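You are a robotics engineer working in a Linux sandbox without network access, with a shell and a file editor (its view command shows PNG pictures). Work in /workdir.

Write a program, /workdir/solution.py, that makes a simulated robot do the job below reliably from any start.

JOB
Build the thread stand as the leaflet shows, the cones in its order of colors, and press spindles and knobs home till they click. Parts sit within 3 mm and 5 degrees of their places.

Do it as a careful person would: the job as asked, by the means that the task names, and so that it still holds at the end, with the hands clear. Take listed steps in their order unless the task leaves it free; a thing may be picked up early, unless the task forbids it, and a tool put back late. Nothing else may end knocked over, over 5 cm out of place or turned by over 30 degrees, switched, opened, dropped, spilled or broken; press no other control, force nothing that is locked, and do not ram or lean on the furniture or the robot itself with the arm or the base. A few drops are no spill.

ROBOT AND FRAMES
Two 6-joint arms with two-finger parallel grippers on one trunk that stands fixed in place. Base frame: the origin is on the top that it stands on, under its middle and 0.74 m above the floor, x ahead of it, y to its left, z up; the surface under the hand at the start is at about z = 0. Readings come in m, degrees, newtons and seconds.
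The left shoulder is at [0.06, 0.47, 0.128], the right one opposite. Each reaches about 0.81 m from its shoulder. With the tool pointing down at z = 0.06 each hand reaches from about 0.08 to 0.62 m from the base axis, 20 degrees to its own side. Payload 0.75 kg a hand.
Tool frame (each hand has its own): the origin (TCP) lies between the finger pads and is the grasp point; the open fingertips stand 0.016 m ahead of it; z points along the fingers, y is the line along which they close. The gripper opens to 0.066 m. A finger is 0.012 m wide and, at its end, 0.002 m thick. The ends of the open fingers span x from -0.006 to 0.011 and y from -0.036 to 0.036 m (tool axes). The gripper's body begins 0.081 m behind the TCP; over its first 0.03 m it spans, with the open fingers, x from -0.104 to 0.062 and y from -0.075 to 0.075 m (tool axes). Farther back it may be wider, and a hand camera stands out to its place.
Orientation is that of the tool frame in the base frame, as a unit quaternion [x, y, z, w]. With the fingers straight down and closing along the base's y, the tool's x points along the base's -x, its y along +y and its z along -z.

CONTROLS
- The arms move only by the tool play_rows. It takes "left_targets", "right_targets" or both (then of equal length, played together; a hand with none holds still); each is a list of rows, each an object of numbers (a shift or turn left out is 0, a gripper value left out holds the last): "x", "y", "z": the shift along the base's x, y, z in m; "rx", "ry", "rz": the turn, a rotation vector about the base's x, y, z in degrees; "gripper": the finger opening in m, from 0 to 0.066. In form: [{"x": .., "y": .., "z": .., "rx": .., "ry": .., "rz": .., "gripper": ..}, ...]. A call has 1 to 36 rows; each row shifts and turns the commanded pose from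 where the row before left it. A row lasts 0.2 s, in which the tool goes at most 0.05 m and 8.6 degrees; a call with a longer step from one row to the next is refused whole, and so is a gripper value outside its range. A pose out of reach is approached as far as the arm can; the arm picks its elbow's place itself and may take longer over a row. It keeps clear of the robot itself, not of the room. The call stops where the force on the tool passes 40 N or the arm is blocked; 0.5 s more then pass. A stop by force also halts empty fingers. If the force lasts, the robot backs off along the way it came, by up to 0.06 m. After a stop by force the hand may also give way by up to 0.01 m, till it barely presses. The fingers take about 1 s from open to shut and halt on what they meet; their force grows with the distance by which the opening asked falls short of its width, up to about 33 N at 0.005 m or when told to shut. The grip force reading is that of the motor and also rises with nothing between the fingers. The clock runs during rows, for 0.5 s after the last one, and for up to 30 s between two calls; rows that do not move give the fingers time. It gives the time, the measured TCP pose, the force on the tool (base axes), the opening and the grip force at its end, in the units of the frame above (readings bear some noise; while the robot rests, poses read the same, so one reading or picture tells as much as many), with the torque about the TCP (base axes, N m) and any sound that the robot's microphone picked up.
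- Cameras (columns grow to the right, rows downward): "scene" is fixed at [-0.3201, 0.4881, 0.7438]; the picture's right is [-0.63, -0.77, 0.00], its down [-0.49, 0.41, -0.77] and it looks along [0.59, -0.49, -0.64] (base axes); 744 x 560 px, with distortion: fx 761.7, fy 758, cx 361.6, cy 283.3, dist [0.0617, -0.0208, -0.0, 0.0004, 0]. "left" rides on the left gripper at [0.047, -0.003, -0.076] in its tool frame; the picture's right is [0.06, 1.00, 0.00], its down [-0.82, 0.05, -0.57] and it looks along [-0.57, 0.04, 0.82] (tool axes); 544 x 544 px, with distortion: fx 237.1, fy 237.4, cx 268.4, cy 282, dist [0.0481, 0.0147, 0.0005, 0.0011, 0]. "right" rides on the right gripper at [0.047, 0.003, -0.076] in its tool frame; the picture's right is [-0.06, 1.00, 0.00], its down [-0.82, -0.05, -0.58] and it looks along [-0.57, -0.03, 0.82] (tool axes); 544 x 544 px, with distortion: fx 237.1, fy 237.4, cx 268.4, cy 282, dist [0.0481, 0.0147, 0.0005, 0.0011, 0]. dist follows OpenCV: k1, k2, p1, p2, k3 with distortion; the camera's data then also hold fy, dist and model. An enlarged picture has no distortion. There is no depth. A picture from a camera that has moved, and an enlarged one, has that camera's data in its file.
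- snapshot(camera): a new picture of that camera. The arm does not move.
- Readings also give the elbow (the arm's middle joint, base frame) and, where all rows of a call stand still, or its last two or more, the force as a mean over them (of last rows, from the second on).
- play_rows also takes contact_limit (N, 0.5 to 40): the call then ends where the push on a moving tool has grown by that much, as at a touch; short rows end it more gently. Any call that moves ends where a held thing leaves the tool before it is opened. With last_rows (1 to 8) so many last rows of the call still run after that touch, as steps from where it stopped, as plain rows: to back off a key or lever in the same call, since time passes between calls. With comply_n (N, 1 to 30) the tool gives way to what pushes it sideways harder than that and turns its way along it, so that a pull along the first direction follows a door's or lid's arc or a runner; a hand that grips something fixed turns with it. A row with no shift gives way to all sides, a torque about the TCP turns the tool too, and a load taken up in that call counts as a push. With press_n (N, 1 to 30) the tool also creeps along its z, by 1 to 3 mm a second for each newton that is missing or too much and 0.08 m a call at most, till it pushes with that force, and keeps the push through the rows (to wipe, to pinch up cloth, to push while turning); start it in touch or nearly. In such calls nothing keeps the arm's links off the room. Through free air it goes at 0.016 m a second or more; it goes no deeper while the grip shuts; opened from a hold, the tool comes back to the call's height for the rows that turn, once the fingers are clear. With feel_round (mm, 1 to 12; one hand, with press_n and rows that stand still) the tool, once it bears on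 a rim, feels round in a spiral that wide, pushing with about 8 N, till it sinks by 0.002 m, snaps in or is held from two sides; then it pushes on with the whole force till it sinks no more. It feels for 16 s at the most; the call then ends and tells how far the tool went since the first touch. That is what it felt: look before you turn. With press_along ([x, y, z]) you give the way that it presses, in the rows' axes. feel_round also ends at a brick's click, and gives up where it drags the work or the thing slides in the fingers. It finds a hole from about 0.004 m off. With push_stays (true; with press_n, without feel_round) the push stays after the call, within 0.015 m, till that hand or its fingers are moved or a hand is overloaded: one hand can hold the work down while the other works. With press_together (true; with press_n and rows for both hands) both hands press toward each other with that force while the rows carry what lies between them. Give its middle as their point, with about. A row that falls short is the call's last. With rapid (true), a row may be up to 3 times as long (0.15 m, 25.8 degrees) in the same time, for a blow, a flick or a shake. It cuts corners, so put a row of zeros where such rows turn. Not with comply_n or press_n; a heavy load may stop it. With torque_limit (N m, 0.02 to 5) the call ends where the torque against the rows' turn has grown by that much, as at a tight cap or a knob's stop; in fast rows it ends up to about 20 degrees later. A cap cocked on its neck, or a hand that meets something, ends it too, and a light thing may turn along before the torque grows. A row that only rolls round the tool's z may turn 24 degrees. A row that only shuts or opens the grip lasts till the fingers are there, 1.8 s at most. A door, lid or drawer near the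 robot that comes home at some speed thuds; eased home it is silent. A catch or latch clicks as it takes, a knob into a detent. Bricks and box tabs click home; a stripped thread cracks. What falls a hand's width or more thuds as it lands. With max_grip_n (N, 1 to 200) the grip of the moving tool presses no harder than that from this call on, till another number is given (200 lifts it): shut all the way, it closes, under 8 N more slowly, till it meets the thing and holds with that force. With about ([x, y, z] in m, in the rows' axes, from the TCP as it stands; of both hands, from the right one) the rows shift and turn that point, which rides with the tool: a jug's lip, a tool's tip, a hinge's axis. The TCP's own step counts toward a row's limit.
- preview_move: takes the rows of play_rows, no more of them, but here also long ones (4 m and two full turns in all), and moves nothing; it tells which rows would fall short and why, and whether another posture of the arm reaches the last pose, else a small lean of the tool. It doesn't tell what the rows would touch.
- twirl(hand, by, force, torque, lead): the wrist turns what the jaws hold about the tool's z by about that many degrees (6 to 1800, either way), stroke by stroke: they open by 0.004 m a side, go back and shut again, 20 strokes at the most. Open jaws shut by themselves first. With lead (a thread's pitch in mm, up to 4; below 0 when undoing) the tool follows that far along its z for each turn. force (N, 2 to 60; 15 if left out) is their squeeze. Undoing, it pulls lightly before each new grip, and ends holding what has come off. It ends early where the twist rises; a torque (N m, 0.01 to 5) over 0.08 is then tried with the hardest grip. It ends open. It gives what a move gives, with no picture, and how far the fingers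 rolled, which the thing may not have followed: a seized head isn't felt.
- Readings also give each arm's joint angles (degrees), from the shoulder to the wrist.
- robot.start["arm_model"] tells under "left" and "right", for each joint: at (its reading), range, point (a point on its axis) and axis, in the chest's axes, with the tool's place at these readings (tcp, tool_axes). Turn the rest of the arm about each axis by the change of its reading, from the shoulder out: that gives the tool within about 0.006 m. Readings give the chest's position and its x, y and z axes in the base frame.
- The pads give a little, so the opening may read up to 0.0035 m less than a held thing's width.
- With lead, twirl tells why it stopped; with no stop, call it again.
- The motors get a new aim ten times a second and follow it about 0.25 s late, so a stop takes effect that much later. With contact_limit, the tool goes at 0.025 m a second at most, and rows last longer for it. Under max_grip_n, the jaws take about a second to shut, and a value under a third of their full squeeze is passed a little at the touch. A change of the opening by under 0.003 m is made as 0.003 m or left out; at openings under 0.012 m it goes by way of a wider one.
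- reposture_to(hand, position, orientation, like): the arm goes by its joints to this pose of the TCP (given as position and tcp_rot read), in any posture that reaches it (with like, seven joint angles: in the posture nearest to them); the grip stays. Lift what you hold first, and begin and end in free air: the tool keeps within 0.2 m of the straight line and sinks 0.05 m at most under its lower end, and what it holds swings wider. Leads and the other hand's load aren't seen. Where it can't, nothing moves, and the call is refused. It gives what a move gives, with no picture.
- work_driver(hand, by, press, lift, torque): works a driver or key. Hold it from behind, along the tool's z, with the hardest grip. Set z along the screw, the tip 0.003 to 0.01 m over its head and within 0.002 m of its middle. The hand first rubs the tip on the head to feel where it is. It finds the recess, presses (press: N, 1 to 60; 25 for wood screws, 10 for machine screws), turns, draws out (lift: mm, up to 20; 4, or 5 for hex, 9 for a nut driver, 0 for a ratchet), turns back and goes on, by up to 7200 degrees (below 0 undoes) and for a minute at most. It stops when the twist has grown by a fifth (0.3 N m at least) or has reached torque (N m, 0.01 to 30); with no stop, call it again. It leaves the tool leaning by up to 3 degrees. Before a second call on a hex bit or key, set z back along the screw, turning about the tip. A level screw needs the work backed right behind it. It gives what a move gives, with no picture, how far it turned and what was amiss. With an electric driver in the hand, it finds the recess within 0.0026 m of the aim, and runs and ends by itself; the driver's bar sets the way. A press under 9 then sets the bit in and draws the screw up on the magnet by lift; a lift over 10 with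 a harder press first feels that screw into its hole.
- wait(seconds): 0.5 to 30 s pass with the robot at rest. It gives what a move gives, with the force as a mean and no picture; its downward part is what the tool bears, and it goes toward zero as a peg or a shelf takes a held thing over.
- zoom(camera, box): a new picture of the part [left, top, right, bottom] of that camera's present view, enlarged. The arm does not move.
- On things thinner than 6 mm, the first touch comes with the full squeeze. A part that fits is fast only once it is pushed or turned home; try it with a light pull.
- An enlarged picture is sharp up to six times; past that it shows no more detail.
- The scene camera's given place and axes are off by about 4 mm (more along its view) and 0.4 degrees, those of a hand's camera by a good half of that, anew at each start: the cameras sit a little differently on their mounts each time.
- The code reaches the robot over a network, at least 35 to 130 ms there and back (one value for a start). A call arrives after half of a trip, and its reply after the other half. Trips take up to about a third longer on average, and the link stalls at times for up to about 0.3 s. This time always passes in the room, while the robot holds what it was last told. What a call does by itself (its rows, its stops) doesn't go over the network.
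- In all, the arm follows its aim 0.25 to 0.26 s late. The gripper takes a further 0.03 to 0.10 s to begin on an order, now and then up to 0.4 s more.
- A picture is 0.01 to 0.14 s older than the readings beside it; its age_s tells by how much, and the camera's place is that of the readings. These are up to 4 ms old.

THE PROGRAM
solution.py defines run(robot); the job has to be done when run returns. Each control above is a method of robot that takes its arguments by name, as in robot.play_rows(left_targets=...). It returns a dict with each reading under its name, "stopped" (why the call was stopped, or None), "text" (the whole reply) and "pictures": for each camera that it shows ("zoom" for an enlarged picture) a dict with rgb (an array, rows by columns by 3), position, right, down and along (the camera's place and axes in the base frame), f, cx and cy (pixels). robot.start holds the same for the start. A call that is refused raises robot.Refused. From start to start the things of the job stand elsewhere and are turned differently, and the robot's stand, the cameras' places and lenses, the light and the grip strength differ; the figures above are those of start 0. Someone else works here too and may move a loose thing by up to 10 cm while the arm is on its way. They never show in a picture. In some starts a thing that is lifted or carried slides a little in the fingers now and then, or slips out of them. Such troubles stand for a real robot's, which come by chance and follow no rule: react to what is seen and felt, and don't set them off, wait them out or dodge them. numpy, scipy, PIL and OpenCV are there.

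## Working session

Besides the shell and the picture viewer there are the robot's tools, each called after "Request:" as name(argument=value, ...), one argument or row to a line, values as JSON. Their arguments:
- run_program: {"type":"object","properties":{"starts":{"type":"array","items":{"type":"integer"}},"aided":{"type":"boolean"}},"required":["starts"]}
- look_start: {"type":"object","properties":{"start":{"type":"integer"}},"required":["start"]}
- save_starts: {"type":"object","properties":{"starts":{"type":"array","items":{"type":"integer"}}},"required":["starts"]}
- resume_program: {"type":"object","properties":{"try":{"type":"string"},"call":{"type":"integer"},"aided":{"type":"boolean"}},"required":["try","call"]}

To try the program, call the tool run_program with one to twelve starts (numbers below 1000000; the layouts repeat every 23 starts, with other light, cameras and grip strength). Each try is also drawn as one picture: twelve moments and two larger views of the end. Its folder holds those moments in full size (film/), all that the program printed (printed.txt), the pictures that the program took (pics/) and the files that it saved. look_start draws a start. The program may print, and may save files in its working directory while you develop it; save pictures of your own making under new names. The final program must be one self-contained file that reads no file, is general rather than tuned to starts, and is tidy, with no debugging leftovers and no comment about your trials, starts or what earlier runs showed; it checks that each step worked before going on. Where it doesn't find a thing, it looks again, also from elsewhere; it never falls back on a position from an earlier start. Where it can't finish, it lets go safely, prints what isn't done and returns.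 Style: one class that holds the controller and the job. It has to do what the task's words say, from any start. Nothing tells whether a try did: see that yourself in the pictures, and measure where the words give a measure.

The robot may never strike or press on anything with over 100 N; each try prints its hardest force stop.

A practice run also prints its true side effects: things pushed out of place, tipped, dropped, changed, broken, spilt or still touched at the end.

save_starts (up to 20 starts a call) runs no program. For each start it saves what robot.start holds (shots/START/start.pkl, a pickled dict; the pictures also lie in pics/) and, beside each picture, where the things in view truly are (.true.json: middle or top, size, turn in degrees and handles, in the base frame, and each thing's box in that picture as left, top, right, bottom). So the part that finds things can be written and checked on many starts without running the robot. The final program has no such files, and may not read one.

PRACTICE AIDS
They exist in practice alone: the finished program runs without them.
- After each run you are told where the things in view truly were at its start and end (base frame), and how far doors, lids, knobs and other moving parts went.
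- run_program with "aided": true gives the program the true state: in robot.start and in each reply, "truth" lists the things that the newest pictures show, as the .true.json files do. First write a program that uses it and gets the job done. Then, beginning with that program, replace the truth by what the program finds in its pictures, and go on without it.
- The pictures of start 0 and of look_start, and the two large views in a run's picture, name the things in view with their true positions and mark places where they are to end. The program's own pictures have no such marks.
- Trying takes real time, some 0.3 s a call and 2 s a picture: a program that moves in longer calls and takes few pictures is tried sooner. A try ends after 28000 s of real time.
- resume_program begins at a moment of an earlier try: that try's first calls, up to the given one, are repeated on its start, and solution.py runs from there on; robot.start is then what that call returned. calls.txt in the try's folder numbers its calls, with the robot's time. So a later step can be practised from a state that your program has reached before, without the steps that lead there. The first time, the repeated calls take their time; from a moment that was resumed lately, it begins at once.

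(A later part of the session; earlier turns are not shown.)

```bash
cd /workdir && cat src/50_class.py
```

```text
class ThreadStand:
    """The controller of both arms and the job."""

    def __init__(self, robot):
        self.robot, self.state = robot, robot.start
        self.lens = {name: picture for name, picture in robot.start["pictures"].items()}
        self.arm = {hand: self.new_arm(hand) for hand in HANDS}
        self.things = {name: Record(kind=kind, colour=colour, on=None, local=None, lost=True, stray=False, hole=None, home=False) for name, kind, colour in THINGS}
        self.order = None
        self.fixtures = {"trunk": np.r_[balls_between((0, 0, 0.03), (0, 0, 0.06), 0.055), balls_between((0, 0, 0.095), (-0.154, 0, 0.563), 0.025)]}
        for hand, arm in self.arm.items():
            self.rebase(hand)
            foot = arm.shoulder * (1, 1, 0)
            self.fixtures[hand] = np.r_[balls_between(foot + 0.03 * UP, foot + 0.13 * UP, 0.07), carry_balls(frame(foot), balls_in_ring(0.09, 0.005, 0.015, 30))]
        self.clicks, self.offers, self.searches = 0, 0, Counter()
        self.luck, self.unrest = np.random.default_rng(0), 0.0

    # ---- Arms

    def new_arm(self, hand):
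        picture = self.lens[hand]
        arm = Record(shoulder=np.add(self.state["arm_model"][hand]["point"][1], self.state["chest position"]).round(3),
                     zero=np.zeros(6), calibration=np.zeros(12))
        arm.told_mount = arm.mount = inverse(self.reading(hand)) @ self.camera_frame(picture)
        return arm

    @staticmethod
    def camera_frame(picture):
        u, _, vt = np.linalg.svd(np.stack([picture["right"], picture["down"], picture["along"]], 1))
        return frame(picture["position"], u @ vt)

    def reading(self, hand):
        return frame(self.state[hand + "_position"], Rotation.from_quat(self.state[hand + "_tcp_rot"]).as_matrix())

    def joints(self, hand):
        """The true joint angles: those read, plus each joint's calibrated zero."""
        arm = self.arm[hand]
        return arm_angles(arm.shoulder, self.reading(hand)) + arm.zero

    def tool(self, hand, q=None):
        return arm_points(self.arm[hand].shoulder, self.joints(hand) if q is None else q)[2]

    def solve(self, hand, T):
        """Joint angles for a tool frame, or None beyond the arm's reach."""
        q = arm_angles(self.arm[hand].shoulder, T)
        return q if (q > JOINT_LOW).all() and (q < JOINT_HIGH).all() else None

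    def play(self, hand, rows, **options):
        try:
            self.state = self.robot.play_rows(**{hand + "_targets": rows}, **options)
        except self.robot.Refused as refusal:
            raise RuntimeError(f"a move was refused ({refusal})")
        self.clicks += any(line.startswith("heard") and ("snap" in line or "click" in line) for line in self.state["text"].splitlines())
        if self.state["stopped"]:
            self.rebase(hand)
        return self.state["stopped"]

    def drive(self, hand, path, rest=0, opening=None, push=None, touching=False, **options):
        """Takes up the joints' slack and runs through joint angles, one row each, aiming ahead by friction and sag.

        push is a (point, force) that the hand is to exert at the end."""
        arm = self.arm[hand]
        start = anchor = self.joints(hand)
        way, rows = np.zeros(6), []
        taut = start + np.clip(path[0] - start, *np.radians([-0.06, 0.06]))
        for q in path if push else [taut, taut, *path]:
            moving = np.abs(q - anchor) > np.radians(0.05)
            way, anchor = np.where(moving, np.sign(q - anchor), way), np.where(moving, q, anchor)
            aim = q + way * FRICTION + self.sag(hand, q)
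            if push:
                aim += joint_torques(arm.shoulder, q, *push) / STIFFNESS
            last, arm.command = arm.command, self.tool(hand, aim - arm.zero)
            step = np.r_[arm.command[:3, 3] - last[:3, 3], np.degrees(turn_vector(arm.command[:3, :3] @ last[:3, :3].T))]
            n = int(np.ceil(max(np.linalg.norm(step[:3]) / 0.049, np.linalg.norm(step[3:]) / 8.4, 1e-6)))
            rows += [dict(zip(("x", "y", "z", "rx", "ry", "rz"), map(float, step / n)))] * n
        if opening is not None:
            rows[0] = dict(rows[0], gripper=float(opening))
        rows += [{}] * rest
        stopped = None
        while rows and not stopped:
            stopped, rows = self.play(hand, rows[:36], **options), rows[36:]
        if stopped and not (push or touching or "left the tool" in stopped):
            raise RuntimeError(f"the {hand} hand met something ({stopped})")
        q = self.joints(hand)
        ahead = aim - q - self.sag(hand, q)
        if not (stopped or push or touching):
            stuck = (len(path) < 3) & (way * (q - start) < np.radians(0.04))
            due = np.where(way == 0, np.clip(ahead, -FRICTION, FRICTION), way * (FRICTION - stuck * np.radians(0.12)))
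            gain = np.where(np.abs(due - ahead) > np.radians(0.8), 0.8, arm.doubt)
            arm.command, arm.doubt = self.tool(hand, aim + gain * (due - ahead) - arm.zero), max(0.35, 0.7 * arm.doubt)
        return stopped

    def rebase(self, hand):
        """Takes the commanded pose to be the one that holds the arm where it is."""
        arm, q = self.arm[hand], self.joints(hand)
        arm.command, arm.doubt = self.tool(hand, q + self.sag(hand, q) - arm.zero), 1.0

    def sag(self, hand, q):
        return SAG * joint_torques(self.arm[hand].shoulder, q, self.tool(hand, q)[:3, 3], UP)

    def glide(self, hand, goal, speed=0.05, **options):
        """Moves the tool along a straight line to a frame."""
        T = self.tool(hand)
        shift, swing = goal[:3, 3] - T[:3, 3], turn_vector(goal[:3, :3] @ T[:3, :3].T)
        n = int(np.ceil(max(np.linalg.norm(shift), 0.25 * np.linalg.norm(swing), 1e-6) / (0.2 * speed)))
        path = [arm_angles(self.arm[hand].shoulder, frame(T[:3, 3] + s * shift, turn(s * swing) @ T[:3, :3])) for s in np.arange(1, n + 1) / n]
        return self.drive(hand, path, **options)

    def steer(self, hand, goal, points, **options):
        """One short step that brings points of the tool to where the goal frame has them, moving only the joints that are worth their jitter."""
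        shoulder, q, T, points = self.arm[hand].shoulder, self.joints(hand), self.tool(hand), np.atleast_2d(points)
        at, shift, swing = carry(T, points), np.diag([1, 1, 0.4]), np.diag([0.04, 0.04, 0.01])
        J = np.array([joint_torques(shoulder, q, p, force) for p in at for force in shift]
                     + [joint_torques(shoulder, q, at[0], np.zeros(3), moment) for moment in swing])
        due = np.r_[((carry(goal, points) - at) @ shift).ravel(), swing @ turn_vector(goal[:3, :3] @ T[:3, :3].T)]
        steps = [np.linalg.lstsq(J * used, due, rcond=None)[0] * used for used in list(product((0, 1), repeat=6))[1:]]
        step = min(steps, key=lambda s: ((J @ s - due) ** 2).sum() + ((J * np.hypot(JITTER * (s != 0), 0.1 * s)) ** 2).sum())
        LOG("    steer", self.miss(hand, goal, points).mean(0) * 1e3, np.degrees(step)) if VERBOSE else 0  # dev
        return self.drive(hand, [q + step], **options)

    def miss(self, hand, goal, points):
        return carry(self.tool(hand), points) - carry(goal, points)

    def settle(self, hand, goal, points, within, tries=10):
        """Nudges the tool till points of it lie where the goal frame has them, judged mainly across the table."""
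        for _ in range(tries):
            if np.linalg.norm(self.miss(hand, goal, points) * (1, 1, 0.35), axis=-1).max() < within:
                break
            self.steer(hand, goal, points)

    def grip(self, hand, opening):
        self.play(hand, [{"gripper": float(opening)}])
        return self.width(hand)

    def pinch(self, hand, opening):
        """Closes on something soft to just that opening, anew if the fingers come to rest elsewhere."""
        for _ in range(5):
            self.grip(hand, opening)
            for _ in range(2):
                self.play(hand, [{}] * 3)
            LOG("  pinch", self.width(hand) * 1e3, self.state[hand + "_finger_force"])  # dev
            if abs(self.width(hand) - opening) < 0.0013:
                break
            self.grip(hand, opening + 0.012)
        return self.width(hand)

    # ---- The map of things

    def pose(self, name):
        """The frame of a thing or of a hand. A thing's own is kept relative to what it is on."""
        if name is None or name in HANDS:
            return np.eye(4) if name is None else self.tool(name)
        return self.pose(self.things[name].on) @ self.things[name].local

    def note(self, name, T, on=None):
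        thing = self.things[name]
        thing.on, thing.local, thing.lost = on, inverse(self.pose(on)) @ T, False

    def lose(self, name):
        """Takes a part to be astray: anywhere near its place on the map, and any way up."""
        thing = self.things[name]
        self.note(name, self.pose(name))
        thing.lost, thing.stray, thing.hole, thing.home = True, True, None, False

    def held(self, hand):
        return next((name for name, thing in self.things.items() if thing.on == hand), None)

    def balls(self, names):
        known = [carry_balls(self.pose(name), BALLS[self.things[name].kind]) for name in names if self.things[name].local is not None]
        return np.concatenate(known + [np.zeros((0, 4))])

    def screen(self, *names):
        """The balls of all that may hide these things."""
        return self.balls(name for name, thing in self.things.items() if name not in names and not thing.lost)

    # ---- Keeping clear

    def scenery(self, without=(), floor=0.0):
        """The balls of all that stands on the table and rises above the floor."""
        balls = np.concatenate([*self.fixtures.values(), self.balls(n for n, thing in self.things.items() if n not in without and thing.on not in HANDS)])
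        return balls[balls[:, 2] + balls[:, 3] > floor + 0.003]

    def arm_balls(self, hand):
        """The balls of an arm and its load, with room to spare."""
        elbow, wrist, T = arm_points(self.arm[hand].shoulder, self.joints(hand))
        return np.concatenate([balls_between(self.arm[hand].shoulder, elbow, 0.06), balls_between(elbow, wrist, 0.06), balls_between(wrist, T[:3, 3], 0.06),
                               [[*carry(T, (0, 0, -0.1)), 0.13]], self.balls(filter(None, [self.held(hand)]))])

    def gap(self, hand, q, balls, boxes, load=None, floor=0.0):
        """The least distance of the arm, its hand and its load from the balls, and of the hand's body from the floor."""
        shoulder = self.arm[hand].shoulder
        elbow, wrist, T = arm_points(shoulder, q)
        far = balls[np.linalg.norm(balls[:, :3] - shoulder, axis=1) > 0.17]
        gaps = [gap_to_boxes(boxes, T, balls), undersides(boxes, T)[-4:].min() - floor,
                gap_to_link(shoulder, elbow, 0.035, far), gap_to_link(elbow, wrist, 0.032, far)]
        if load is not None:
            gaps.append(gap_to_balls(carry_balls(T, load), balls))
        return min(gaps)

    def load(self, hand):
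        thing = self.things.get(self.held(hand))
        return thing and carry_balls(thing.local, BALLS[thing.kind])

    def width(self, hand):
        return min(self.state[hand + "_grip_width"], OPEN)

    def route(self, hand, goal, opening=None, margin=0.02):
        """Joint angles of a clear way to the goal's joint angles, or None."""
        arm, start = self.arm[hand], self.joints(hand)
        balls, load = np.r_[self.scenery(), self.arm_balls(HANDS[hand == "left"])], self.load(hand)
        boxes = hand_boxes(max(self.width(hand), opening or 0))

        def lowest(T):
            return min(undersides(boxes, T).min(), 9 if load is None else bottom(carry_balls(T, load)))

        ends = [(self.tool(hand, q)[:3, 3], self.gap(hand, q, balls, boxes, load), lowest(self.tool(hand, q))) for q in (start, goal)]

        def raised(q, z, inward):
            T = self.tool(hand, q)
            T[:2, 3] += inward * unit((arm.shoulder - T[:3, 3])[:2])
            T[2, 3] = max(T[2, 3], z)
            return np.clip(arm_angles(arm.shoulder, T), JOINT_LOW, JOINT_HIGH)

        def clear(a, b):
            for s in np.random.default_rng(0).permutation(np.linspace(0, 1, int(np.abs(b - a) @ (0.6, 0.6, 0.5, 0.25, 0.25, 0.12) / 0.012) + 2)):
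                q = a + s * (b - a)
                T = self.tool(hand, q)
                need = min([margin] + [gap - 0.002 + 0.1 * np.linalg.norm(T[:3, 3] - end) for end, gap, _ in ends])
                height = min([CRUISE] + [z - 0.004 + 0.7 * np.linalg.norm(T[:2, 3] - end[:2]) for end, _, z in ends])
                if lowest(T) < height or self.gap(hand, q, balls, boxes, load) < need:
                    return False
            return True

        if clear(start, goal):
            return [goal]
        low = min(end[2] for end, _, _ in ends)
        for inward in (0.0, 0.06, -0.06, 0.12):
            for z in np.arange(low + 0.04, 0.43, 0.03):
                a, b = raised(start, z, inward), raised(goal, z, inward)
                if clear(a, b) and clear(start, a) and clear(b, goal):
                    return [a, b, goal]
        rng = np.random.default_rng(1)
        trees = ([[start]], [[goal]])
        for n in range(400):
            mine, theirs = trees[n % 2], trees[1 - n % 2]
            branch = mine[rng.integers(len(mine))]
            T = self.tool(hand, branch[-1] + rng.normal(0, (0, 0, 0, 0.1, 0.1, 0.5)))
            q = self.solve(hand, shifted(T, rng.normal((0, 0, 0.03), 0.05)))
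            if q is not None and clear(branch[-1], q):
                mine.append(branch + [q])
                other = min(theirs, key=lambda b: np.abs(b[-1] - q) @ (0.6, 0.6, 0.5, 0.25, 0.25, 0.12))
                if clear(q, other[-1]):
                    way = mine[-1] + other[::-1]
                    return (way[::-1] if n % 2 else way)[1:]
        return None

    def travel(self, hand, goal, opening=None, rest=1):
        """Goes to a tool frame by a clear way."""
        q = self.solve(hand, goal)
        way = None if q is None else self.route(hand, q, opening)
        if way is None:
            raise RuntimeError(f"no clear way for the {hand} hand")
        speed, path, before = 0.026 if self.held(hand) else 0.04, [], self.joints(hand)
        for after in way:
            frames = [self.tool(hand, before + s * (after - before)) for s in np.linspace(0, 1, 5)]
            rows = sum(max(np.linalg.norm(a[:3, 3] - b[:3, 3]) / speed, np.linalg.norm(turn_vector(a[:3, :3] @ b[:3, :3].T)) / 0.125)
                       for a, b in zip(frames, frames[1:]))
            if rows > 0.02:
                n = int(np.ceil(rows)) + 2
                shares = np.cumsum(np.minimum(np.minimum(np.arange(n), np.arange(n)[::-1]) + 1, 3))
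                path += [before + s * (after - before) for s in shares / shares[-1]]
                before = after
        stopped = self.drive(hand, path or [q], rest=rest, opening=opening)
        if stopped or np.linalg.norm(self.tool(hand)[:3, 3] - goal[:3, 3]) > 0.02:
            raise RuntimeError(f"the {hand} hand did not get there ({stopped})")

    def park(self, hand):
        goal = frame((0.26, SIDE[hand] * 0.53, 0.27), tool_axes(SIDE[hand] * 0.2))
        if np.linalg.norm(self.tool(hand)[:3, 3] - goal[:3, 3]) > 0.03:
            self.travel(hand, goal, rest=0)

    # ---- Cameras

    def look(self, camera, points=None, border=0.1):
        """A picture free of distortion, enlarged to the points if any are given."""
        lens = self.lens[camera]
        size = np.array(lens["rgb"].shape[1::-1], float)
        box = np.r_[0, 0, size]
        if points is not None:
            pose = self.camera_frame(lens) if camera == "scene" else self.tool(camera) @ self.arm[camera].mount
            c = carry(inverse(pose), points)
            n = c[:, :2] / np.maximum(c[:, 2:], 0.3 * np.linalg.norm(c, axis=1, keepdims=True))
            r2 = (n ** 2).sum(1, keepdims=True)
            k1, k2 = lens.get("dist", (0, 0))[:2]
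            pixels = np.clip(n * (1 + k1 * r2 + k2 * r2 ** 2) * lens["f"] + (lens["cx"], lens["cy"]), 0, size)
            half = size * np.clip((np.ptp(pixels, axis=0) / size).max() * (1 + 2 * border), 1 / 6, 1) / 2
            middle = np.clip((pixels.min(0) + pixels.max(0)) / 2, half, size - half)
            box = np.clip(np.r_[middle - half, middle + half], 0, np.r_[size, size])
        picture = self.robot.zoom(camera=camera, box=[round(float(b), 1) for b in box])["pictures"]["zoom"]
        return self.make_view(camera, picture)

    def make_view(self, camera, picture):
        view = new_view(picture["rgb"])
        view.camera, view.f, view.centre, view.pose = camera, picture["f"], np.array([picture["cx"], picture["cy"]]), self.camera_frame(picture)
        if camera in HANDS:
            arm = self.arm[camera]
            view.read_joints = arm_angles(arm.shoulder, frame(self.reading(camera)[:3, 3], view.pose[:3, :3] @ arm.told_mount[:3, :3].T))
            view.tool = self.tool(camera, view.read_joints + arm.zero)
            view.pose = view.tool @ arm.mount
            w = self.width(camera) / 2
            for s in (-1, 1):
                corners = [(x, s * (w + y), z) for z, xs, ys in FINGER for x in xs for y in ys]
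                outline = np.clip(project(view, carry(view.tool, corners)), -3e4, 3e4).astype(np.int32)
                cv2.fillConvexPoly(view.free, cv2.convexHull(outline), 0)
        return view

    # ---- Calibration

    def find_base(self):
        """Notes the base's rough pose, from high above or from the scene camera."""
        for hand, x, y, heading in (("left", 0.22, 0.1, 0.0), ("right", 0.22, -0.1, 0.0), ("left", 0.12, 0.12, -0.3),
                                    ("right", 0.3, -0.13, 0.3), ("left", 0.3, 0.16, -0.3), ("right", 0.12, -0.14, 0.3)):
            self.park(HANDS[hand == "left"])
            self.travel(hand, frame((x, y, 0.29), tool_axes(heading)))
            for camera in (hand, "scene"):
                fit = spot_base(self.look(camera))
                if fit:
                    return self.note("base", level_pose((*fit.pose[:2, 3], yaw_of(fit.pose)), BASE_TOP))
        raise RuntimeError("the base was not found")

    def calibration_frames(self, hand):
        """Tool frames that show the base with the wrist set in many ways."""
        shoulder, side = self.arm[hand].shoulder, SIDE[hand]
        for heading, lean, tip, height, aside in ((0, 0, 0, 0.22, 0.04), (75, 0, 0, 0.22, 0.03), (-60, 0, 0, 0.22, 0.05), (0, 0, 0, 0.3, 0.1),
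                                                  (-30, 25, 0, 0.22, 0.0), (-70, 35, 0, 0.22, -0.04), (-120, 0, 0, 0.22, 0.05), (-60, 10, 25, 0.22, 0.0),
                                                  (-60, 10, -25, 0.22, 0.0), (20, -15, 0, 0.22, 0.03), (-90, 15, 0, 0.27, 0.0), (-10, 30, 0, 0.24, 0.08)):
            R = turn_z(side * np.radians(heading)) @ turn(np.radians([tip, 0, 0])) @ tool_axes(0, np.radians(lean))
            sight = R @ unit(np.array([-0.2, 0, 1.0]))
            target = self.pose("base")[:3, 3] + (0, side * aside, 0)
            T = frame(target + sight * (height - BASE_TOP) / sight[2] + 0.03 * R[:, 0] * (-1, -1, 0), R)
            T[0, 3] = np.clip(T[0, 3], 0.08, 0.36)
            for _ in range(8):
                if self.solve(hand, T) is not None:
                    yield T
                    break
                T = shifted(T, 0.015 * unit((shoulder - T[:3, 3]) * (1, 1, 0)))

    def calibrate(self):
        """Finds each joint's zero and each camera's seat from many views of the base."""
        shots = []
        corners = [(x, y, 0) for x in (-0.18, 0.18) for y in (-0.06, 0.05)]
        for hand in HANDS:
            self.park(HANDS[hand == "left"])
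            for T in self.calibration_frames(hand):
                try:
                    self.travel(hand, T, rest=2)
                except RuntimeError:
                    continue
                view = self.look(hand, carry(self.pose("base"), corners))
                fit = spot_base(view)
                if fit:
                    shots.append(Record(hand=hand, q=view.read_joints, base=inverse(view.pose) @ fit.pose,
                                        root=np.linalg.cholesky(np.linalg.inv(fit.cover + np.diag(np.square([2e-4] * 3 + [8e-4] * 3)))).T))
                    misfits = self.fit_arms(shots)
        if shots:
            shots = [shot for shot, misfit in zip(shots, misfits) if misfit < 15]
        if min(sum(s.hand == hand for s in shots) for hand in HANDS) < 4:
            raise RuntimeError("too few views of the base to calibrate the arms")
        self.fit_arms(shots)

    def fit_arms(self, shots):
        """Fits the zeros, the cameras' seats and the base's pose to the shots; tells how badly each shot fits."""
        spread = np.tile([0.015, 0.008, 0.008, 0.025, 0.025, 0.025, 0.0025, 0.0025, 0.0025, 0.004, 0.004, 0.004], 2)
        first = {hand: 12 * k for k, hand in enumerate(HANDS)}

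        def mount(x, hand):
            return self.arm[hand].told_mount @ frame(x[first[hand] + 6:][:3], turn(x[first[hand] + 9:][:3]))

        def misses(x):
            mounts, base, out = {hand: mount(x, hand) for hand in HANDS}, inverse(level_pose(x[24:], BASE_TOP)), [x[:24] / spread]
            for s in shots:
                D = base @ self.tool(s.hand, s.q + x[first[s.hand]:][:6]) @ mounts[s.hand] @ s.base
                out.append(s.root @ np.r_[D[:3, 3], cv2.Rodrigues(D[:3, :3])[0].ravel()])
            return np.concatenate(out)

        base = self.pose("base")
        x = np.r_[self.arm["left"].calibration, self.arm["right"].calibration, base[:2, 3], yaw_of(base)]
        fit = least_squares(misses, x, x_scale=0.01, loss="soft_l1", f_scale=2.5, max_nfev=25)
        self.note("base", level_pose(fit.x[24:], BASE_TOP))
        for hand, arm in self.arm.items():
            arm.calibration = fit.x[first[hand]:][:12]
            arm.zero, arm.mount = arm.calibration[:6], mount(fit.x, hand)
        return np.abs(fit.fun[24:].reshape(-1, 6)).max(1)
```

```bash
cd /workdir && cat src/60_find.py src/70_plan.py
```

```text
    # ---- Finding things

    def gone(self, name, view):
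        """Whether the view shows bare table where the map has the thing."""
        points = self.balls([name])[:, :3]
        shown = in_sight(view, points, self.screen(name)) & (unit(view.pose[:3, 3] - points)[:, 2] > 0.7)
        return shown.mean() > 0.3 and sample(coloured(view, "table"), project(view, points[shown]), cv2.INTER_NEAREST).mean() > 0.5

    def guesses(self, name, views):
        """Poses at which the views show the thing's colour and the map has nothing of that colour."""
        thing = self.things[name]
        known = self.balls(n for n, other in self.things.items() if not other.lost and (other.colour == thing.colour or n == "leaflet"))
        for view in views:
            coloured(view, thing.colour)
        views = [masked(view, known) for view in views]
        if thing.kind == "pad":
            return [shifted(T, -0.01 * UP) for T in flat_shapes(views, "dark", 0.01, 0.024, [0], 0.45)]
        if thing.kind in TURNED:
            z, least, most = {"cone": (0.035, 4e-4, 9e-3), "knob": (0.01, 1e-4, 1.5e-3)}[thing.kind]
            points = [(-rays(view, pixel)[2], on_level(view, pixel, z)) for view in views for pixel in blobs(view, thing.colour, z, least, most)]
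            return [frame(p - z * UP) for _, p in sorted(points, key=lambda p: -p[0])]
        z, half, origin = {"base": (BASE_TOP, (0.168, 0.042), (0, 0.006, 0)), "rack": (RACK_TOP, (0.067, 0.0445), (0, 0, -RACK_TOP)),
                           "bar": (REST_TOP + 0.009, (0.16, 0.011), (0, 0, -0.009))}[thing.kind]
        shapes = flat_shapes(views, thing.colour, z, half, np.radians(np.arange(0, 180, 3)), 0.35)
        return [T @ frame(R=turn_z(a)) @ frame(origin) for T in shapes for a in ((0, np.pi) if name == "base" else (0,))]

    def spot(self, name, views):
        """Looks for a lost thing in wide views and notes where it is."""
        kind, screen, fits = self.things[name].kind, self.screen(name), []
        for T in self.guesses(name, views)[:6] + ([] if self.things[name].local is None else [self.pose(name)]):
            points = carry(T, BALLS[kind][:, :3])
            best = sorted(views, key=lambda v: -in_sight(v, points, screen).mean() * unit(v.pose[:3, 3] - T[:3, 3])[2])[:2]
            spread = (0.008, 0.008, 0.001, 0, 0, 0 if kind in TURNED else 0.04)
            fits += [fit_pose([view], kind, T, spread, (0.008, 0.004, 0.002, 0.001), screen=screen) for view in best]
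            if max(fit.share * (fit.count > 40) for fit in fits) > 0.8:
                break
        fit = max(fits, key=lambda f: f.share * (f.count > 25), default=None)
        if fit and fit.share > {"knob": 0.3, "pad": 0.4, "cone": 0.5}.get(kind, 0.65) and fit.count > 25:
            self.note(name, fit.pose)
            LOG("spotted", name, fit.pose[:3, 3] * 1e3, round(fit.share, 2), fit.count)  # dev
            if name == "bar" and self.things["rest"].lost:
                self.note("rest", shifted(fit.pose, -fit.pose[2, 3] * UP))

    def notice(self, views):
        """Checks the map against wide views, and looks in them for all that is lost."""
        if self.things["leaflet"].lost:
            leaflet = max(filter(None, map(spot_leaflet, views)), key=lambda found: found.share, default=None)
            if leaflet:
                self.note("leaflet", leaflet.pose)
                self.order = leaflet.order
        for name, thing in self.things.items():
            if thing.colour and thing.on is None and not thing.lost and self.pose(name)[2, 2] > 0.4:
                if not thing.lost and any(self.gone(name, view) for view in views): LOG("GONE", name, self.pose(name)[:3, 3] * 1e3)  # dev
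                thing.lost = any(self.gone(name, view) for view in views)
        for name, thing in self.things.items():
            if thing.colour and thing.lost and not thing.stray:
                self.spot(name, views)

    def outlook(self, hand, goal):
        """A wide view from a tool frame, or None if the hand cannot get there."""
        try:
            self.park(HANDS[hand == "left"])
            self.travel(hand, goal, opening=OPEN, rest=2)
        except RuntimeError:
            return None
        return self.look(hand)

    def viewpoints(self, point, distance):
        """Hands and tool frames whose camera sees the point from that far, the handiest first."""
        found, balls = [], self.scenery()
        for hand in HANDS:
            for heading, lean in product(np.radians(np.arange(-180, 180, 20)), (0, -0.35, 0.35)):
                R = tool_axes(heading, lean)
                T = frame(point - R @ (self.arm[hand].mount[:3, 3] + distance * SIGHT), R)
                strain = self.strain(hand, T) + 3 * abs(lean)
                if strain < 6 and T[2, 3] > CRUISE + 0.02 and self.gap(hand, self.solve(hand, T), balls, hand_boxes(OPEN)) > 0.02:
                    found.append((strain, hand, T))
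        return [entry[1:] for entry in sorted(found, key=lambda entry: entry[0])]

    def stock_rack(self):
        """Tells the posts in the rack from the spindles by their outlines."""
        rods = [name for name, thing in self.things.items() if thing.kind in RODS]
        for hand, T in self.viewpoints(self.pose("rack")[:3, 3] + 0.09 * UP, 0.3)[:12:2]:
            view = self.outlook(hand, T)
            self.notice([view] if view else [])
            if view and not self.things["rack"].lost:
                feet = carry(self.pose("rack"), [(x, y, RACK_FLOOR) for x, y in RACK_HOLES])
                view = self.look(hand, np.r_[feet, feet + 0.171 * UP])
                fits = [[fit_pose([view], kind, frame(foot), (0.003, 0.003, 0.001, 0, 0, 0), (0.004, 0.002, 0.001))
                         for kind in RODS] for foot in feet]
                fits.sort(key=lambda pair: pair[1].share - pair[0].share)
                tall = [int(self.things[name].kind == "post") for name in rods]
                LOG("rack", [(round(a.share, 2), round(b.share, 2)) for a, b in fits])  # dev
                if all(pair[k].share > max(0.4, pair[1 - k].share + 0.05) for pair, k in zip(fits, tall)):
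                    for name, pair, k in zip(rods, fits, tall):
                        self.note(name, pair[k].pose, "rack")
                    return
        raise RuntimeError("the rods in the rack could not be told apart")

    def missing(self):
        """The lost things that are still worth a search."""
        return [name for name, thing in self.things.items()
                if thing.lost and self.searches[name] < 2 and (thing.colour or thing.local is not None or name == "leaflet")]

    def survey(self):
        """Looks over the whole table with both hands."""
        views = [self.outlook(hand, frame((x, SIDE[hand] * y, 0.28), tool_axes(0, np.radians(lean)))) for hand in HANDS[::-1] for x, y, lean in OUTLOOKS]
        self.notice([view for view in views if view])
        self.search()
        for name in ("leaflet", "rack"):
            if self.things[name].lost:
                raise RuntimeError(f"the {name} was not found")
        self.stock_rack()

    def search(self):
        """Looks from place after place, nearest to where a lost thing was last seen first, till nothing is lost."""
        places = [(x, y, heading) for x in (0.06, 0.17, 0.28, 0.39, 0.5)
                  for y, heading in ((-0.42, 0.3), (-0.28, -0.5), (-0.12, 0.6), (0.0, 0.0), (0.12, -0.6), (0.28, 0.5), (0.42, -0.3))]
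        mistaken = []
        while self.missing() and places:
            known = [self.pose(name)[:2, 3] for name in self.missing() if self.things[name].local is not None]
            places.sort(key=lambda place: min([np.linalg.norm(place[:2] - last) for last in known], default=0))
            x, y, heading = places.pop(0)
            hand = HANDS[y < 0]
            frames = [frame((x, y, 0.26) - 0.15 * R[:, 2] * (1, 1, 0), R) for R in (tool_axes(heading, lean) for lean in (0, 0.25, 0.5))]
            goal = next((T for T in frames if self.strain(hand, T) < 4), None)
            view = None if goal is None else self.outlook(hand, goal)
            if view:
                self.notice([view])
                suspects = [(name, self.suspect(name, view, mistaken)) for name in self.missing() if self.things[name].kind in ROLLER]
                for name, suspect in suspects:
                    if suspect and self.things[name].lost and not self.inspect(name, view, suspect):
                        mistaken.append((name, carry_balls(suspect.pose, BALLS[self.things[name].kind])))
        self.searches.update(self.missing())

    def likely_poses(self, name, views, around, within, mistaken=()):
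        """Groups of poses at which the views show something like a part that may lie any way up."""
        thing = self.things[name]
        alike = [n for n, other in self.things.items() if not other.lost and n not in ("base", "rack", "rest")
                 and (n == "leaflet" or thing.colour in (None, other.colour))]
        strip = BRIM if thing.kind in RODS else STRIP[:len(STRIP) * (thing.colour == "dark")]
        clutter = np.concatenate([*self.fixtures.values(), self.balls(alike), carry_balls(self.pose("base"), strip), *(balls for n, balls in mistaken if n == name)])
        return roller_poses([evidence(view, thing.colour, clutter) for view in views], thing.kind, self.screen(name), around, within, self.luck)

    def usual_poses(self, name, view):
        """Where a lost part may stand upright: in a free seat or a hole of the rack near its last place, or on the table."""
        thing = self.things[name]
        seats = [self.seat(thing.kind, hole) for hole in self.holes(thing.kind) if not self.part_at(thing.kind, hole)]
        seats += [self.pose("rack") @ frame((x, y, RACK_FLOOR)) for x, y in RACK_HOLES if thing.kind in RODS]
        seats = [T for T in seats if thing.local is not None and np.linalg.norm((T - self.pose(name))[:2, 3]) < 0.03]
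        return [[T] for T in seats + (self.guesses(name, [view])[:1] if thing.colour else [])]

    def fit_closely(self, name, hand, poses, close=()):
        """Enlarges the place of the first pose and fits a part to that and to earlier close views."""
        kind = self.things[name].kind
        close = [*close, self.close_up(hand, carry_balls(poses[0], BALLS[kind]) + (0, 0, 0, 0.012 + ROLLER[kind][1] / 5))]
        fit = best_roller(close, kind, poses, self.screen(name), self.balls(["base", "rack"]))
        LOG("inspected", name, len(close), round(fit.share, 2), carry(fit.pose, ROLLER[kind][0] * UP) * 1e3, fit.pose[:3, 2])  # dev
        return Record(pose=fit.pose, share=fit.share, close=close)

    def suspect(self, name, view, mistaken):
        """The best fit of a lost part to enlargements of what is like it in the present view, or None."""
        kind, best = self.things[name].kind, None
        around, within = (np.array([0.3, 0, 0]), 1.0) if self.things[name].local is None else (self.pose(name)[:3, 3], 0.25)
        taken = np.concatenate([self.screen(name, "base", "rack", "rest"), *(balls for n, balls in mistaken if n == name)])
        for poses in self.usual_poses(name, view) + self.likely_poses(name, [view], around, within, mistaken)[:3]:
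            if in_sight(view, fronts(view.pose[:3, 3], carry_balls(poses[0], BALLS[kind])), taken).mean() > 0.5:
                fit = self.fit_closely(name, view.camera, poses)
                best = fit if fit.share > (best.share if best else 0.42) else best
                if fit.share > 0.65:
                    break
        return best

    def inspect(self, name, view, fit):
        """Looks at a suspect from two more sides, and notes its pose if it is the lost part; tells whether it is."""
        kind, views = self.things[name].kind, [view]
        middle, half, _ = ROLLER[kind]
        for hand, T in self.viewpoints(carry(fit.pose, middle * UP), 0.21 + half / 2):
            eye, at = (T @ self.arm[hand].mount)[:3, 3], carry(fit.pose, middle * UP)
            if (len(views) < 3 and fit.share > 0.3 and all(unit(eye - at) @ unit(other.pose[:3, 3] - at) < 0.88 for other in views)
                    and blocked(eye, fronts(eye, carry_balls(fit.pose, BALLS[kind])), self.screen(name, "base", "rack", "rest")).mean() < 0.3):
                views += filter(None, [self.outlook(hand, T)])
                if len(views) > len(fit.close):
                    others = self.likely_poses(name, views, at, 0.02)[:1]
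                    fit = self.fit_closely(name, hand, [fit.pose, *(T for poses in others for T in poses)], fit.close)
        if fit.share < (0.7, 0.5, 0.44)[len(views) - 1]:
            return False
        self.note(name, max(self.alike(kind, fit.pose), key=lambda T: T[2, 2]))
        self.things[name].stray = True
        self.claim_seat(name)
        self.notice(views)
        return True

    @staticmethod
    def alike(kind, pose):
        """The pose, and its reverse if the part is the same both ways up."""
        return [pose] + [reverse(kind, pose)] * (kind in ("spindle", "pad"))

    # ---- Planning grips

    def strain(self, hand, T):
        """How awkward a tool frame is for the arm; infinite out of reach."""
        q = self.solve(hand, T)
        if q is None or q[2] < np.radians(34):
            return np.inf
        q = np.degrees(q)
        return (max(58 - q[2], q[2] - 145, 0) / 13) ** 2 + (q[3] / 70) ** 2 + (q[5] / 150) ** 2 + (max(35 - q[4], q[4] - 108, 0) / 12) ** 2

    @staticmethod
    def backing(kind, hold):
        """How far the tool must go back along its fingers for them to be clear of the thing."""
        balls = carry_balls(hold, BALLS[kind])
        return next((d for d in np.arange(0.015, 0.14, 0.005) if gap_to_boxes(hand_boxes(0), frame((0, 0, -d)), balls) > 0.008), 0.14)

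    def stance(self, hand, frames, way, opening, name, floor=0.0, least=0.002):
        """The cost and frame of the best of the tool frames for handling a thing; way(T) gives the other frames that the tool must pass."""
        balls, boxes = self.scenery([name], floor), hand_boxes(opening)
        best = np.inf, None
        for strain, T in sorted(((self.strain(hand, T) + self.luck.random() * self.unrest, T) for T in frames), key=lambda pair: pair[0]):
            if strain >= best[0]:
                break
            passed = [T, *way(T)]
            strain = (strain + max(self.strain(hand, P) for P in passed)) / 2
            gap = 0.02
            for P in passed if strain < best[0] else ():
                gap = min(gap, self.gap(hand, self.solve(hand, P), balls, boxes, floor=floor))
                if gap < least:
                    break
            cost = strain + ((0.02 - gap) / 0.009) ** 2 + max(0.002 - gap, 0) / 0.0003
            if gap >= least and cost < best[0]:
                best = cost, T
        return best

    @staticmethod
    def turnings(kind):
        return [frame(R=turn_z(a)) for a in np.radians(np.arange(0, 360, {"bar": 180, "spindle": 6}.get(kind, 12)))]

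    @staticmethod
    def from_above(frames, opening, floor, roll=0.1):
        """Those of the tool frames whose fingers point down and close about level, raised as far as the fingertips need."""
        frames = [T for T in frames if abs(T[2, 1]) < roll and T[2, 2] < -0.55]
        lifts = [max(0, floor + 0.001 - undersides(hand_boxes(opening), T).min()) for T in frames]
        return [shifted(T, lift * UP) for T, lift in zip(frames, lifts) if lift < 0.006]

    def way_out(self, name, pose):
        """The shifts that free a part: first along the table if something lies over it, then up."""
        load = carry_balls(pose, BALLS[self.things[name].kind])
        balls = self.scenery([name], bottom(load))

        def gap(shift):
            return gap_to_balls(load + np.r_[shift, 0], balls)

        need = min(gap(np.zeros(3)), 0.002) - 0.002
        for far, a in [(0, 0), *product(np.arange(0.02, 0.08, 0.01), np.radians(np.arange(0, 360, 30)))]:
            slide = far * turn_z(a)[:, 0]
            if (all(gap(slide + z * UP) > (0.005 if far else need) for z in np.arange(0.005, 0.1, 0.005))
                    and all(gap(share * slide) > need for share in (0.25, 0.5, 0.75, 1))):
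                return [slide] * bool(far) + [slide + next((z for z in (0.04, 0.06, 0.08) if gap(slide + z * UP) > 0.002), 0.1) * UP]
        return [0.04 * UP]

    def grasps(self, name, pose, tight=False):
        """The ways to take a part that lies at the pose, the cheapest first; tight ones may brush against what is next to it."""
        kind, found = self.things[name].kind, []
        grip, floor = GRIP[kind], max(0.0, bottom(carry_balls(pose, BALLS[kind])) - 0.005 * (kind == "bar"))
        gape, out = grip.width + 0.007 if tight else grip.gape, self.way_out(name, pose)
        heights = grip.heights if pose[2, 2] > 0.7 else sorted(grip.heights, key=lambda height: abs(height - ROLLER[kind][0]))
        for hand, way_up, lean in product(HANDS, self.alike(kind, pose), np.radians(grip.leans)):
            R, seats = tool_axes(0, lean), lean < 1
            for height in heights:
                G = frame(height * UP - R @ (TIP - grip.depth * UP), R)
                frames = self.from_above([way_up @ Z @ G for Z in self.turnings(kind)], gape, floor, 0.45 if tight or kind == "bar" else 0.1)
                blind = unit(carry(inverse(G @ self.arm[hand].mount), -HOVER * UP))[2] < 0.705
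                if not frames or (seats and blind) or gap_to_boxes([b[-4:] for b in hand_boxes(gape)], G, BALLS[kind]) < 0.005:
                    continue
                back = self.backing(kind, inverse(G))

                def way(T):
                    far = max(back, (CRUISE - T[2, 3]) / -T[2, 2] + 0.02)
                    return [T @ frame((0, 0, -d)) for d in np.linspace(far, 0, 4, endpoint=False)] + [shifted(T, shift) for shift in out]

                cost, T = self.stance(hand, frames, way, gape, name, floor, -0.004 if tight else 0.002)
                if T is not None:
                    awkward = min(lean / (0.3 if kind == "pad" else 0.45), 2.5) ** 2 + (height != heights[0])
                    found.append(Record(hand=hand, name=name, pose=way_up, tool=T, hold=inverse(T) @ way_up, watch=way(T)[0],
                                        back=back, gape=gape, out=out, seats=seats, stop=None, cost=cost + awkward))
                    if cost < 2:
                        break
        return sorted(found, key=lambda grasp: grasp.cost)

    def seat(self, kind, hole):
        """Where a part belongs."""
        return self.pose("base") @ frame((0 if kind == "bar" else HOLE_X[hole], 0, SEAT[kind].z))

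    def aside(self, hand, kind, hold, T):
        """The shift that takes a part, held so over its seat, out of the camera's line of sight to the mouth."""
        if kind == "bar":
            return -0.028 * np.sign(T[0, 1]) * T[:3, 1]
        ahead, eye = unit(np.cross(T[:3, 1], UP)), T[:3, :3] @ (self.arm[hand].mount - hold)[:3, 3]
        radius = max(r for _, r in TURNED[kind].outline) / 1000
        return max(radius + 0.008 + HOVER * (eye @ ahead) / (eye[2] + HOVER), 0) * ahead

    def seating(self, hand, name, hold, hole):
        """The best way to seat a part that is held so; a ring may be let go a little above its seat."""
        kind = self.things[name].kind
        seat, back, best = self.seat(kind, hole), self.backing(kind, hold), Record(cost=np.inf)
        for drop in (0, 0.008, 0.016, 0.024) if kind in ("pad", "cone") else (0,):
            rise = SEAT[kind].slide + HOVER - drop

            def way(T):
                return [shifted(T, rise * UP + self.aside(hand, kind, hold, T)), shifted(T, rise / 2 * UP),
                        T @ frame((0, 0, -back / 2)), T @ frame((0, 0, -back))]

            if drop / 0.008 < best.cost and hold[2, 2] < -0.45:
                frames = [shifted(seat @ Z @ inverse(hold), drop * UP) for Z in self.turnings(kind)]
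                cost, T = self.stance(hand, frames, way, GRIP[kind].width + 0.012, name, BASE_TOP)
                if cost + drop / 0.008 < best.cost:
                    best = Record(cost=cost + drop / 0.008, tool=T, hover=way(T)[0], drop=drop)
        return best

    def setting(self, hand, name, hold, pose):
        """The best way to set a part that is held so down on the table at the pose."""
        kind = self.things[name].kind
        back, opening = self.backing(kind, hold), GRIP[kind].width + 0.012

        def way(T):
            return [shifted(T, CRUISE * UP), shifted(T, CRUISE / 2 * UP), T @ frame((0, 0, -back))]

        frames = self.from_above([pose @ Z @ inverse(hold) for Z in self.turnings(kind)], opening, 0, 0.2)
        roomy = frames and gap_to_balls(carry_balls(pose, BALLS[kind]), self.scenery([name])) > 0.012
        cost, T = self.stance(hand, frames if roomy else [], way, opening, name)
        return Record(cost=cost + 6 * (kind in RODS and pose[2, 2] > 0.7), tool=T, pose=pose)

    def direct(self, grasps, hole):
        """The cheapest of the grasps with which a part can be seated at once, or None."""
        best = None
        for grasp in grasps:
            if grasp.seats and (best is None or grasp.cost < best.total):
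                total = grasp.cost + self.seating(grasp.hand, grasp.name, grasp.hold, hole).cost
                if total < (best.total if best else np.inf):
                    best = Record(**vars(grasp), total=total)
        return best

    def free_spots(self, name, hands):
        """Bare places on the table, the roomiest and nearest to those hands first."""
        spots = np.array([(x, y, 0.02) for x in np.arange(0.05, 0.46, 0.01) for y in np.arange(-0.36, 0.361, 0.01)])
        balls = self.scenery([name])
        room = np.array([(np.linalg.norm(balls[:, :3] - spot, axis=1) - balls[:, 3]).min() for spot in spots]) - GRIP[self.things[name].kind].width / 2
        far = np.max([np.abs(np.linalg.norm(spots - self.arm[hand].shoulder, axis=1) - 0.38) for hand in hands], 0)
        cost = np.where(room > 0.015, (np.maximum(far - 0.1, 0) / 0.05) ** 2 + (np.maximum(0.06 - room, 0) / 0.02) ** 2, np.inf)
        for _ in range(6):
            if np.isfinite(cost.min()):
                spot = spots[cost.argmin()]
                cost[np.linalg.norm(spots - spot, axis=1) < 0.05] = np.inf
                yield spot * (1, 1, 0)

    def stops(self, name, hands, lying):
        """Poses in which a part can rest at bare places: upright, and also lying if that is asked for."""
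        kind = self.things[name].kind
        turns = [turn_z(np.pi / 2)]
        if lying and kind != "pad":
            tilt = {"bar": 0, "cone": np.radians(95.3)}.get(kind, np.pi / 2)
            turns += [turn_z(a) @ turn_y(tilt) for a in np.radians(np.arange(0, 360, 60))]
        return [resting_pose(kind, spot, R) for spot in self.free_spots(name, hands) for R in turns]

    def plan(self, name, hole):
        """How to take a part: for its seat, or for a stop on the table from where it can be taken better."""
        thing, pose = self.things[name], self.pose(name)
        grasps = self.grasps(name, pose) or (self.grasps(name, pose, tight=True) if thing.stray or self.unrest else [])
        best = self.direct(grasps, hole)
        if grasps and (thing.stray or thing.kind in ("pad", "cone", "knob")) and (best is None or best.total > grasps[0].cost + 4):
            hands = {grasps[0].hand, HANDS[bool(self.seat("pad", hole)[1, 3] < 0)]}
            for stop in self.stops(name, hands, lying=pose[2, 2] < 0.7 or thing.kind == "bar"):
                settings = [(grasp, self.setting(grasp.hand, name, grasp.hold, stop)) for grasp in grasps[:6]]
                grasp, setting = min(settings, key=lambda pair: pair[0].cost + pair[1].cost)
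                total = grasp.cost + setting.cost + 3
                if total < (best.total if best else np.inf):
                    then = self.direct(self.grasps(name, stop), hole)
                    total += then.total if then else 40 + 10 * self.luck.random() - 10 * stop[2, 2]
                    if total < (best.total if best else np.inf):
                        best = Record(**{**vars(grasp), "stop": stop}, total=total)
        return best
```

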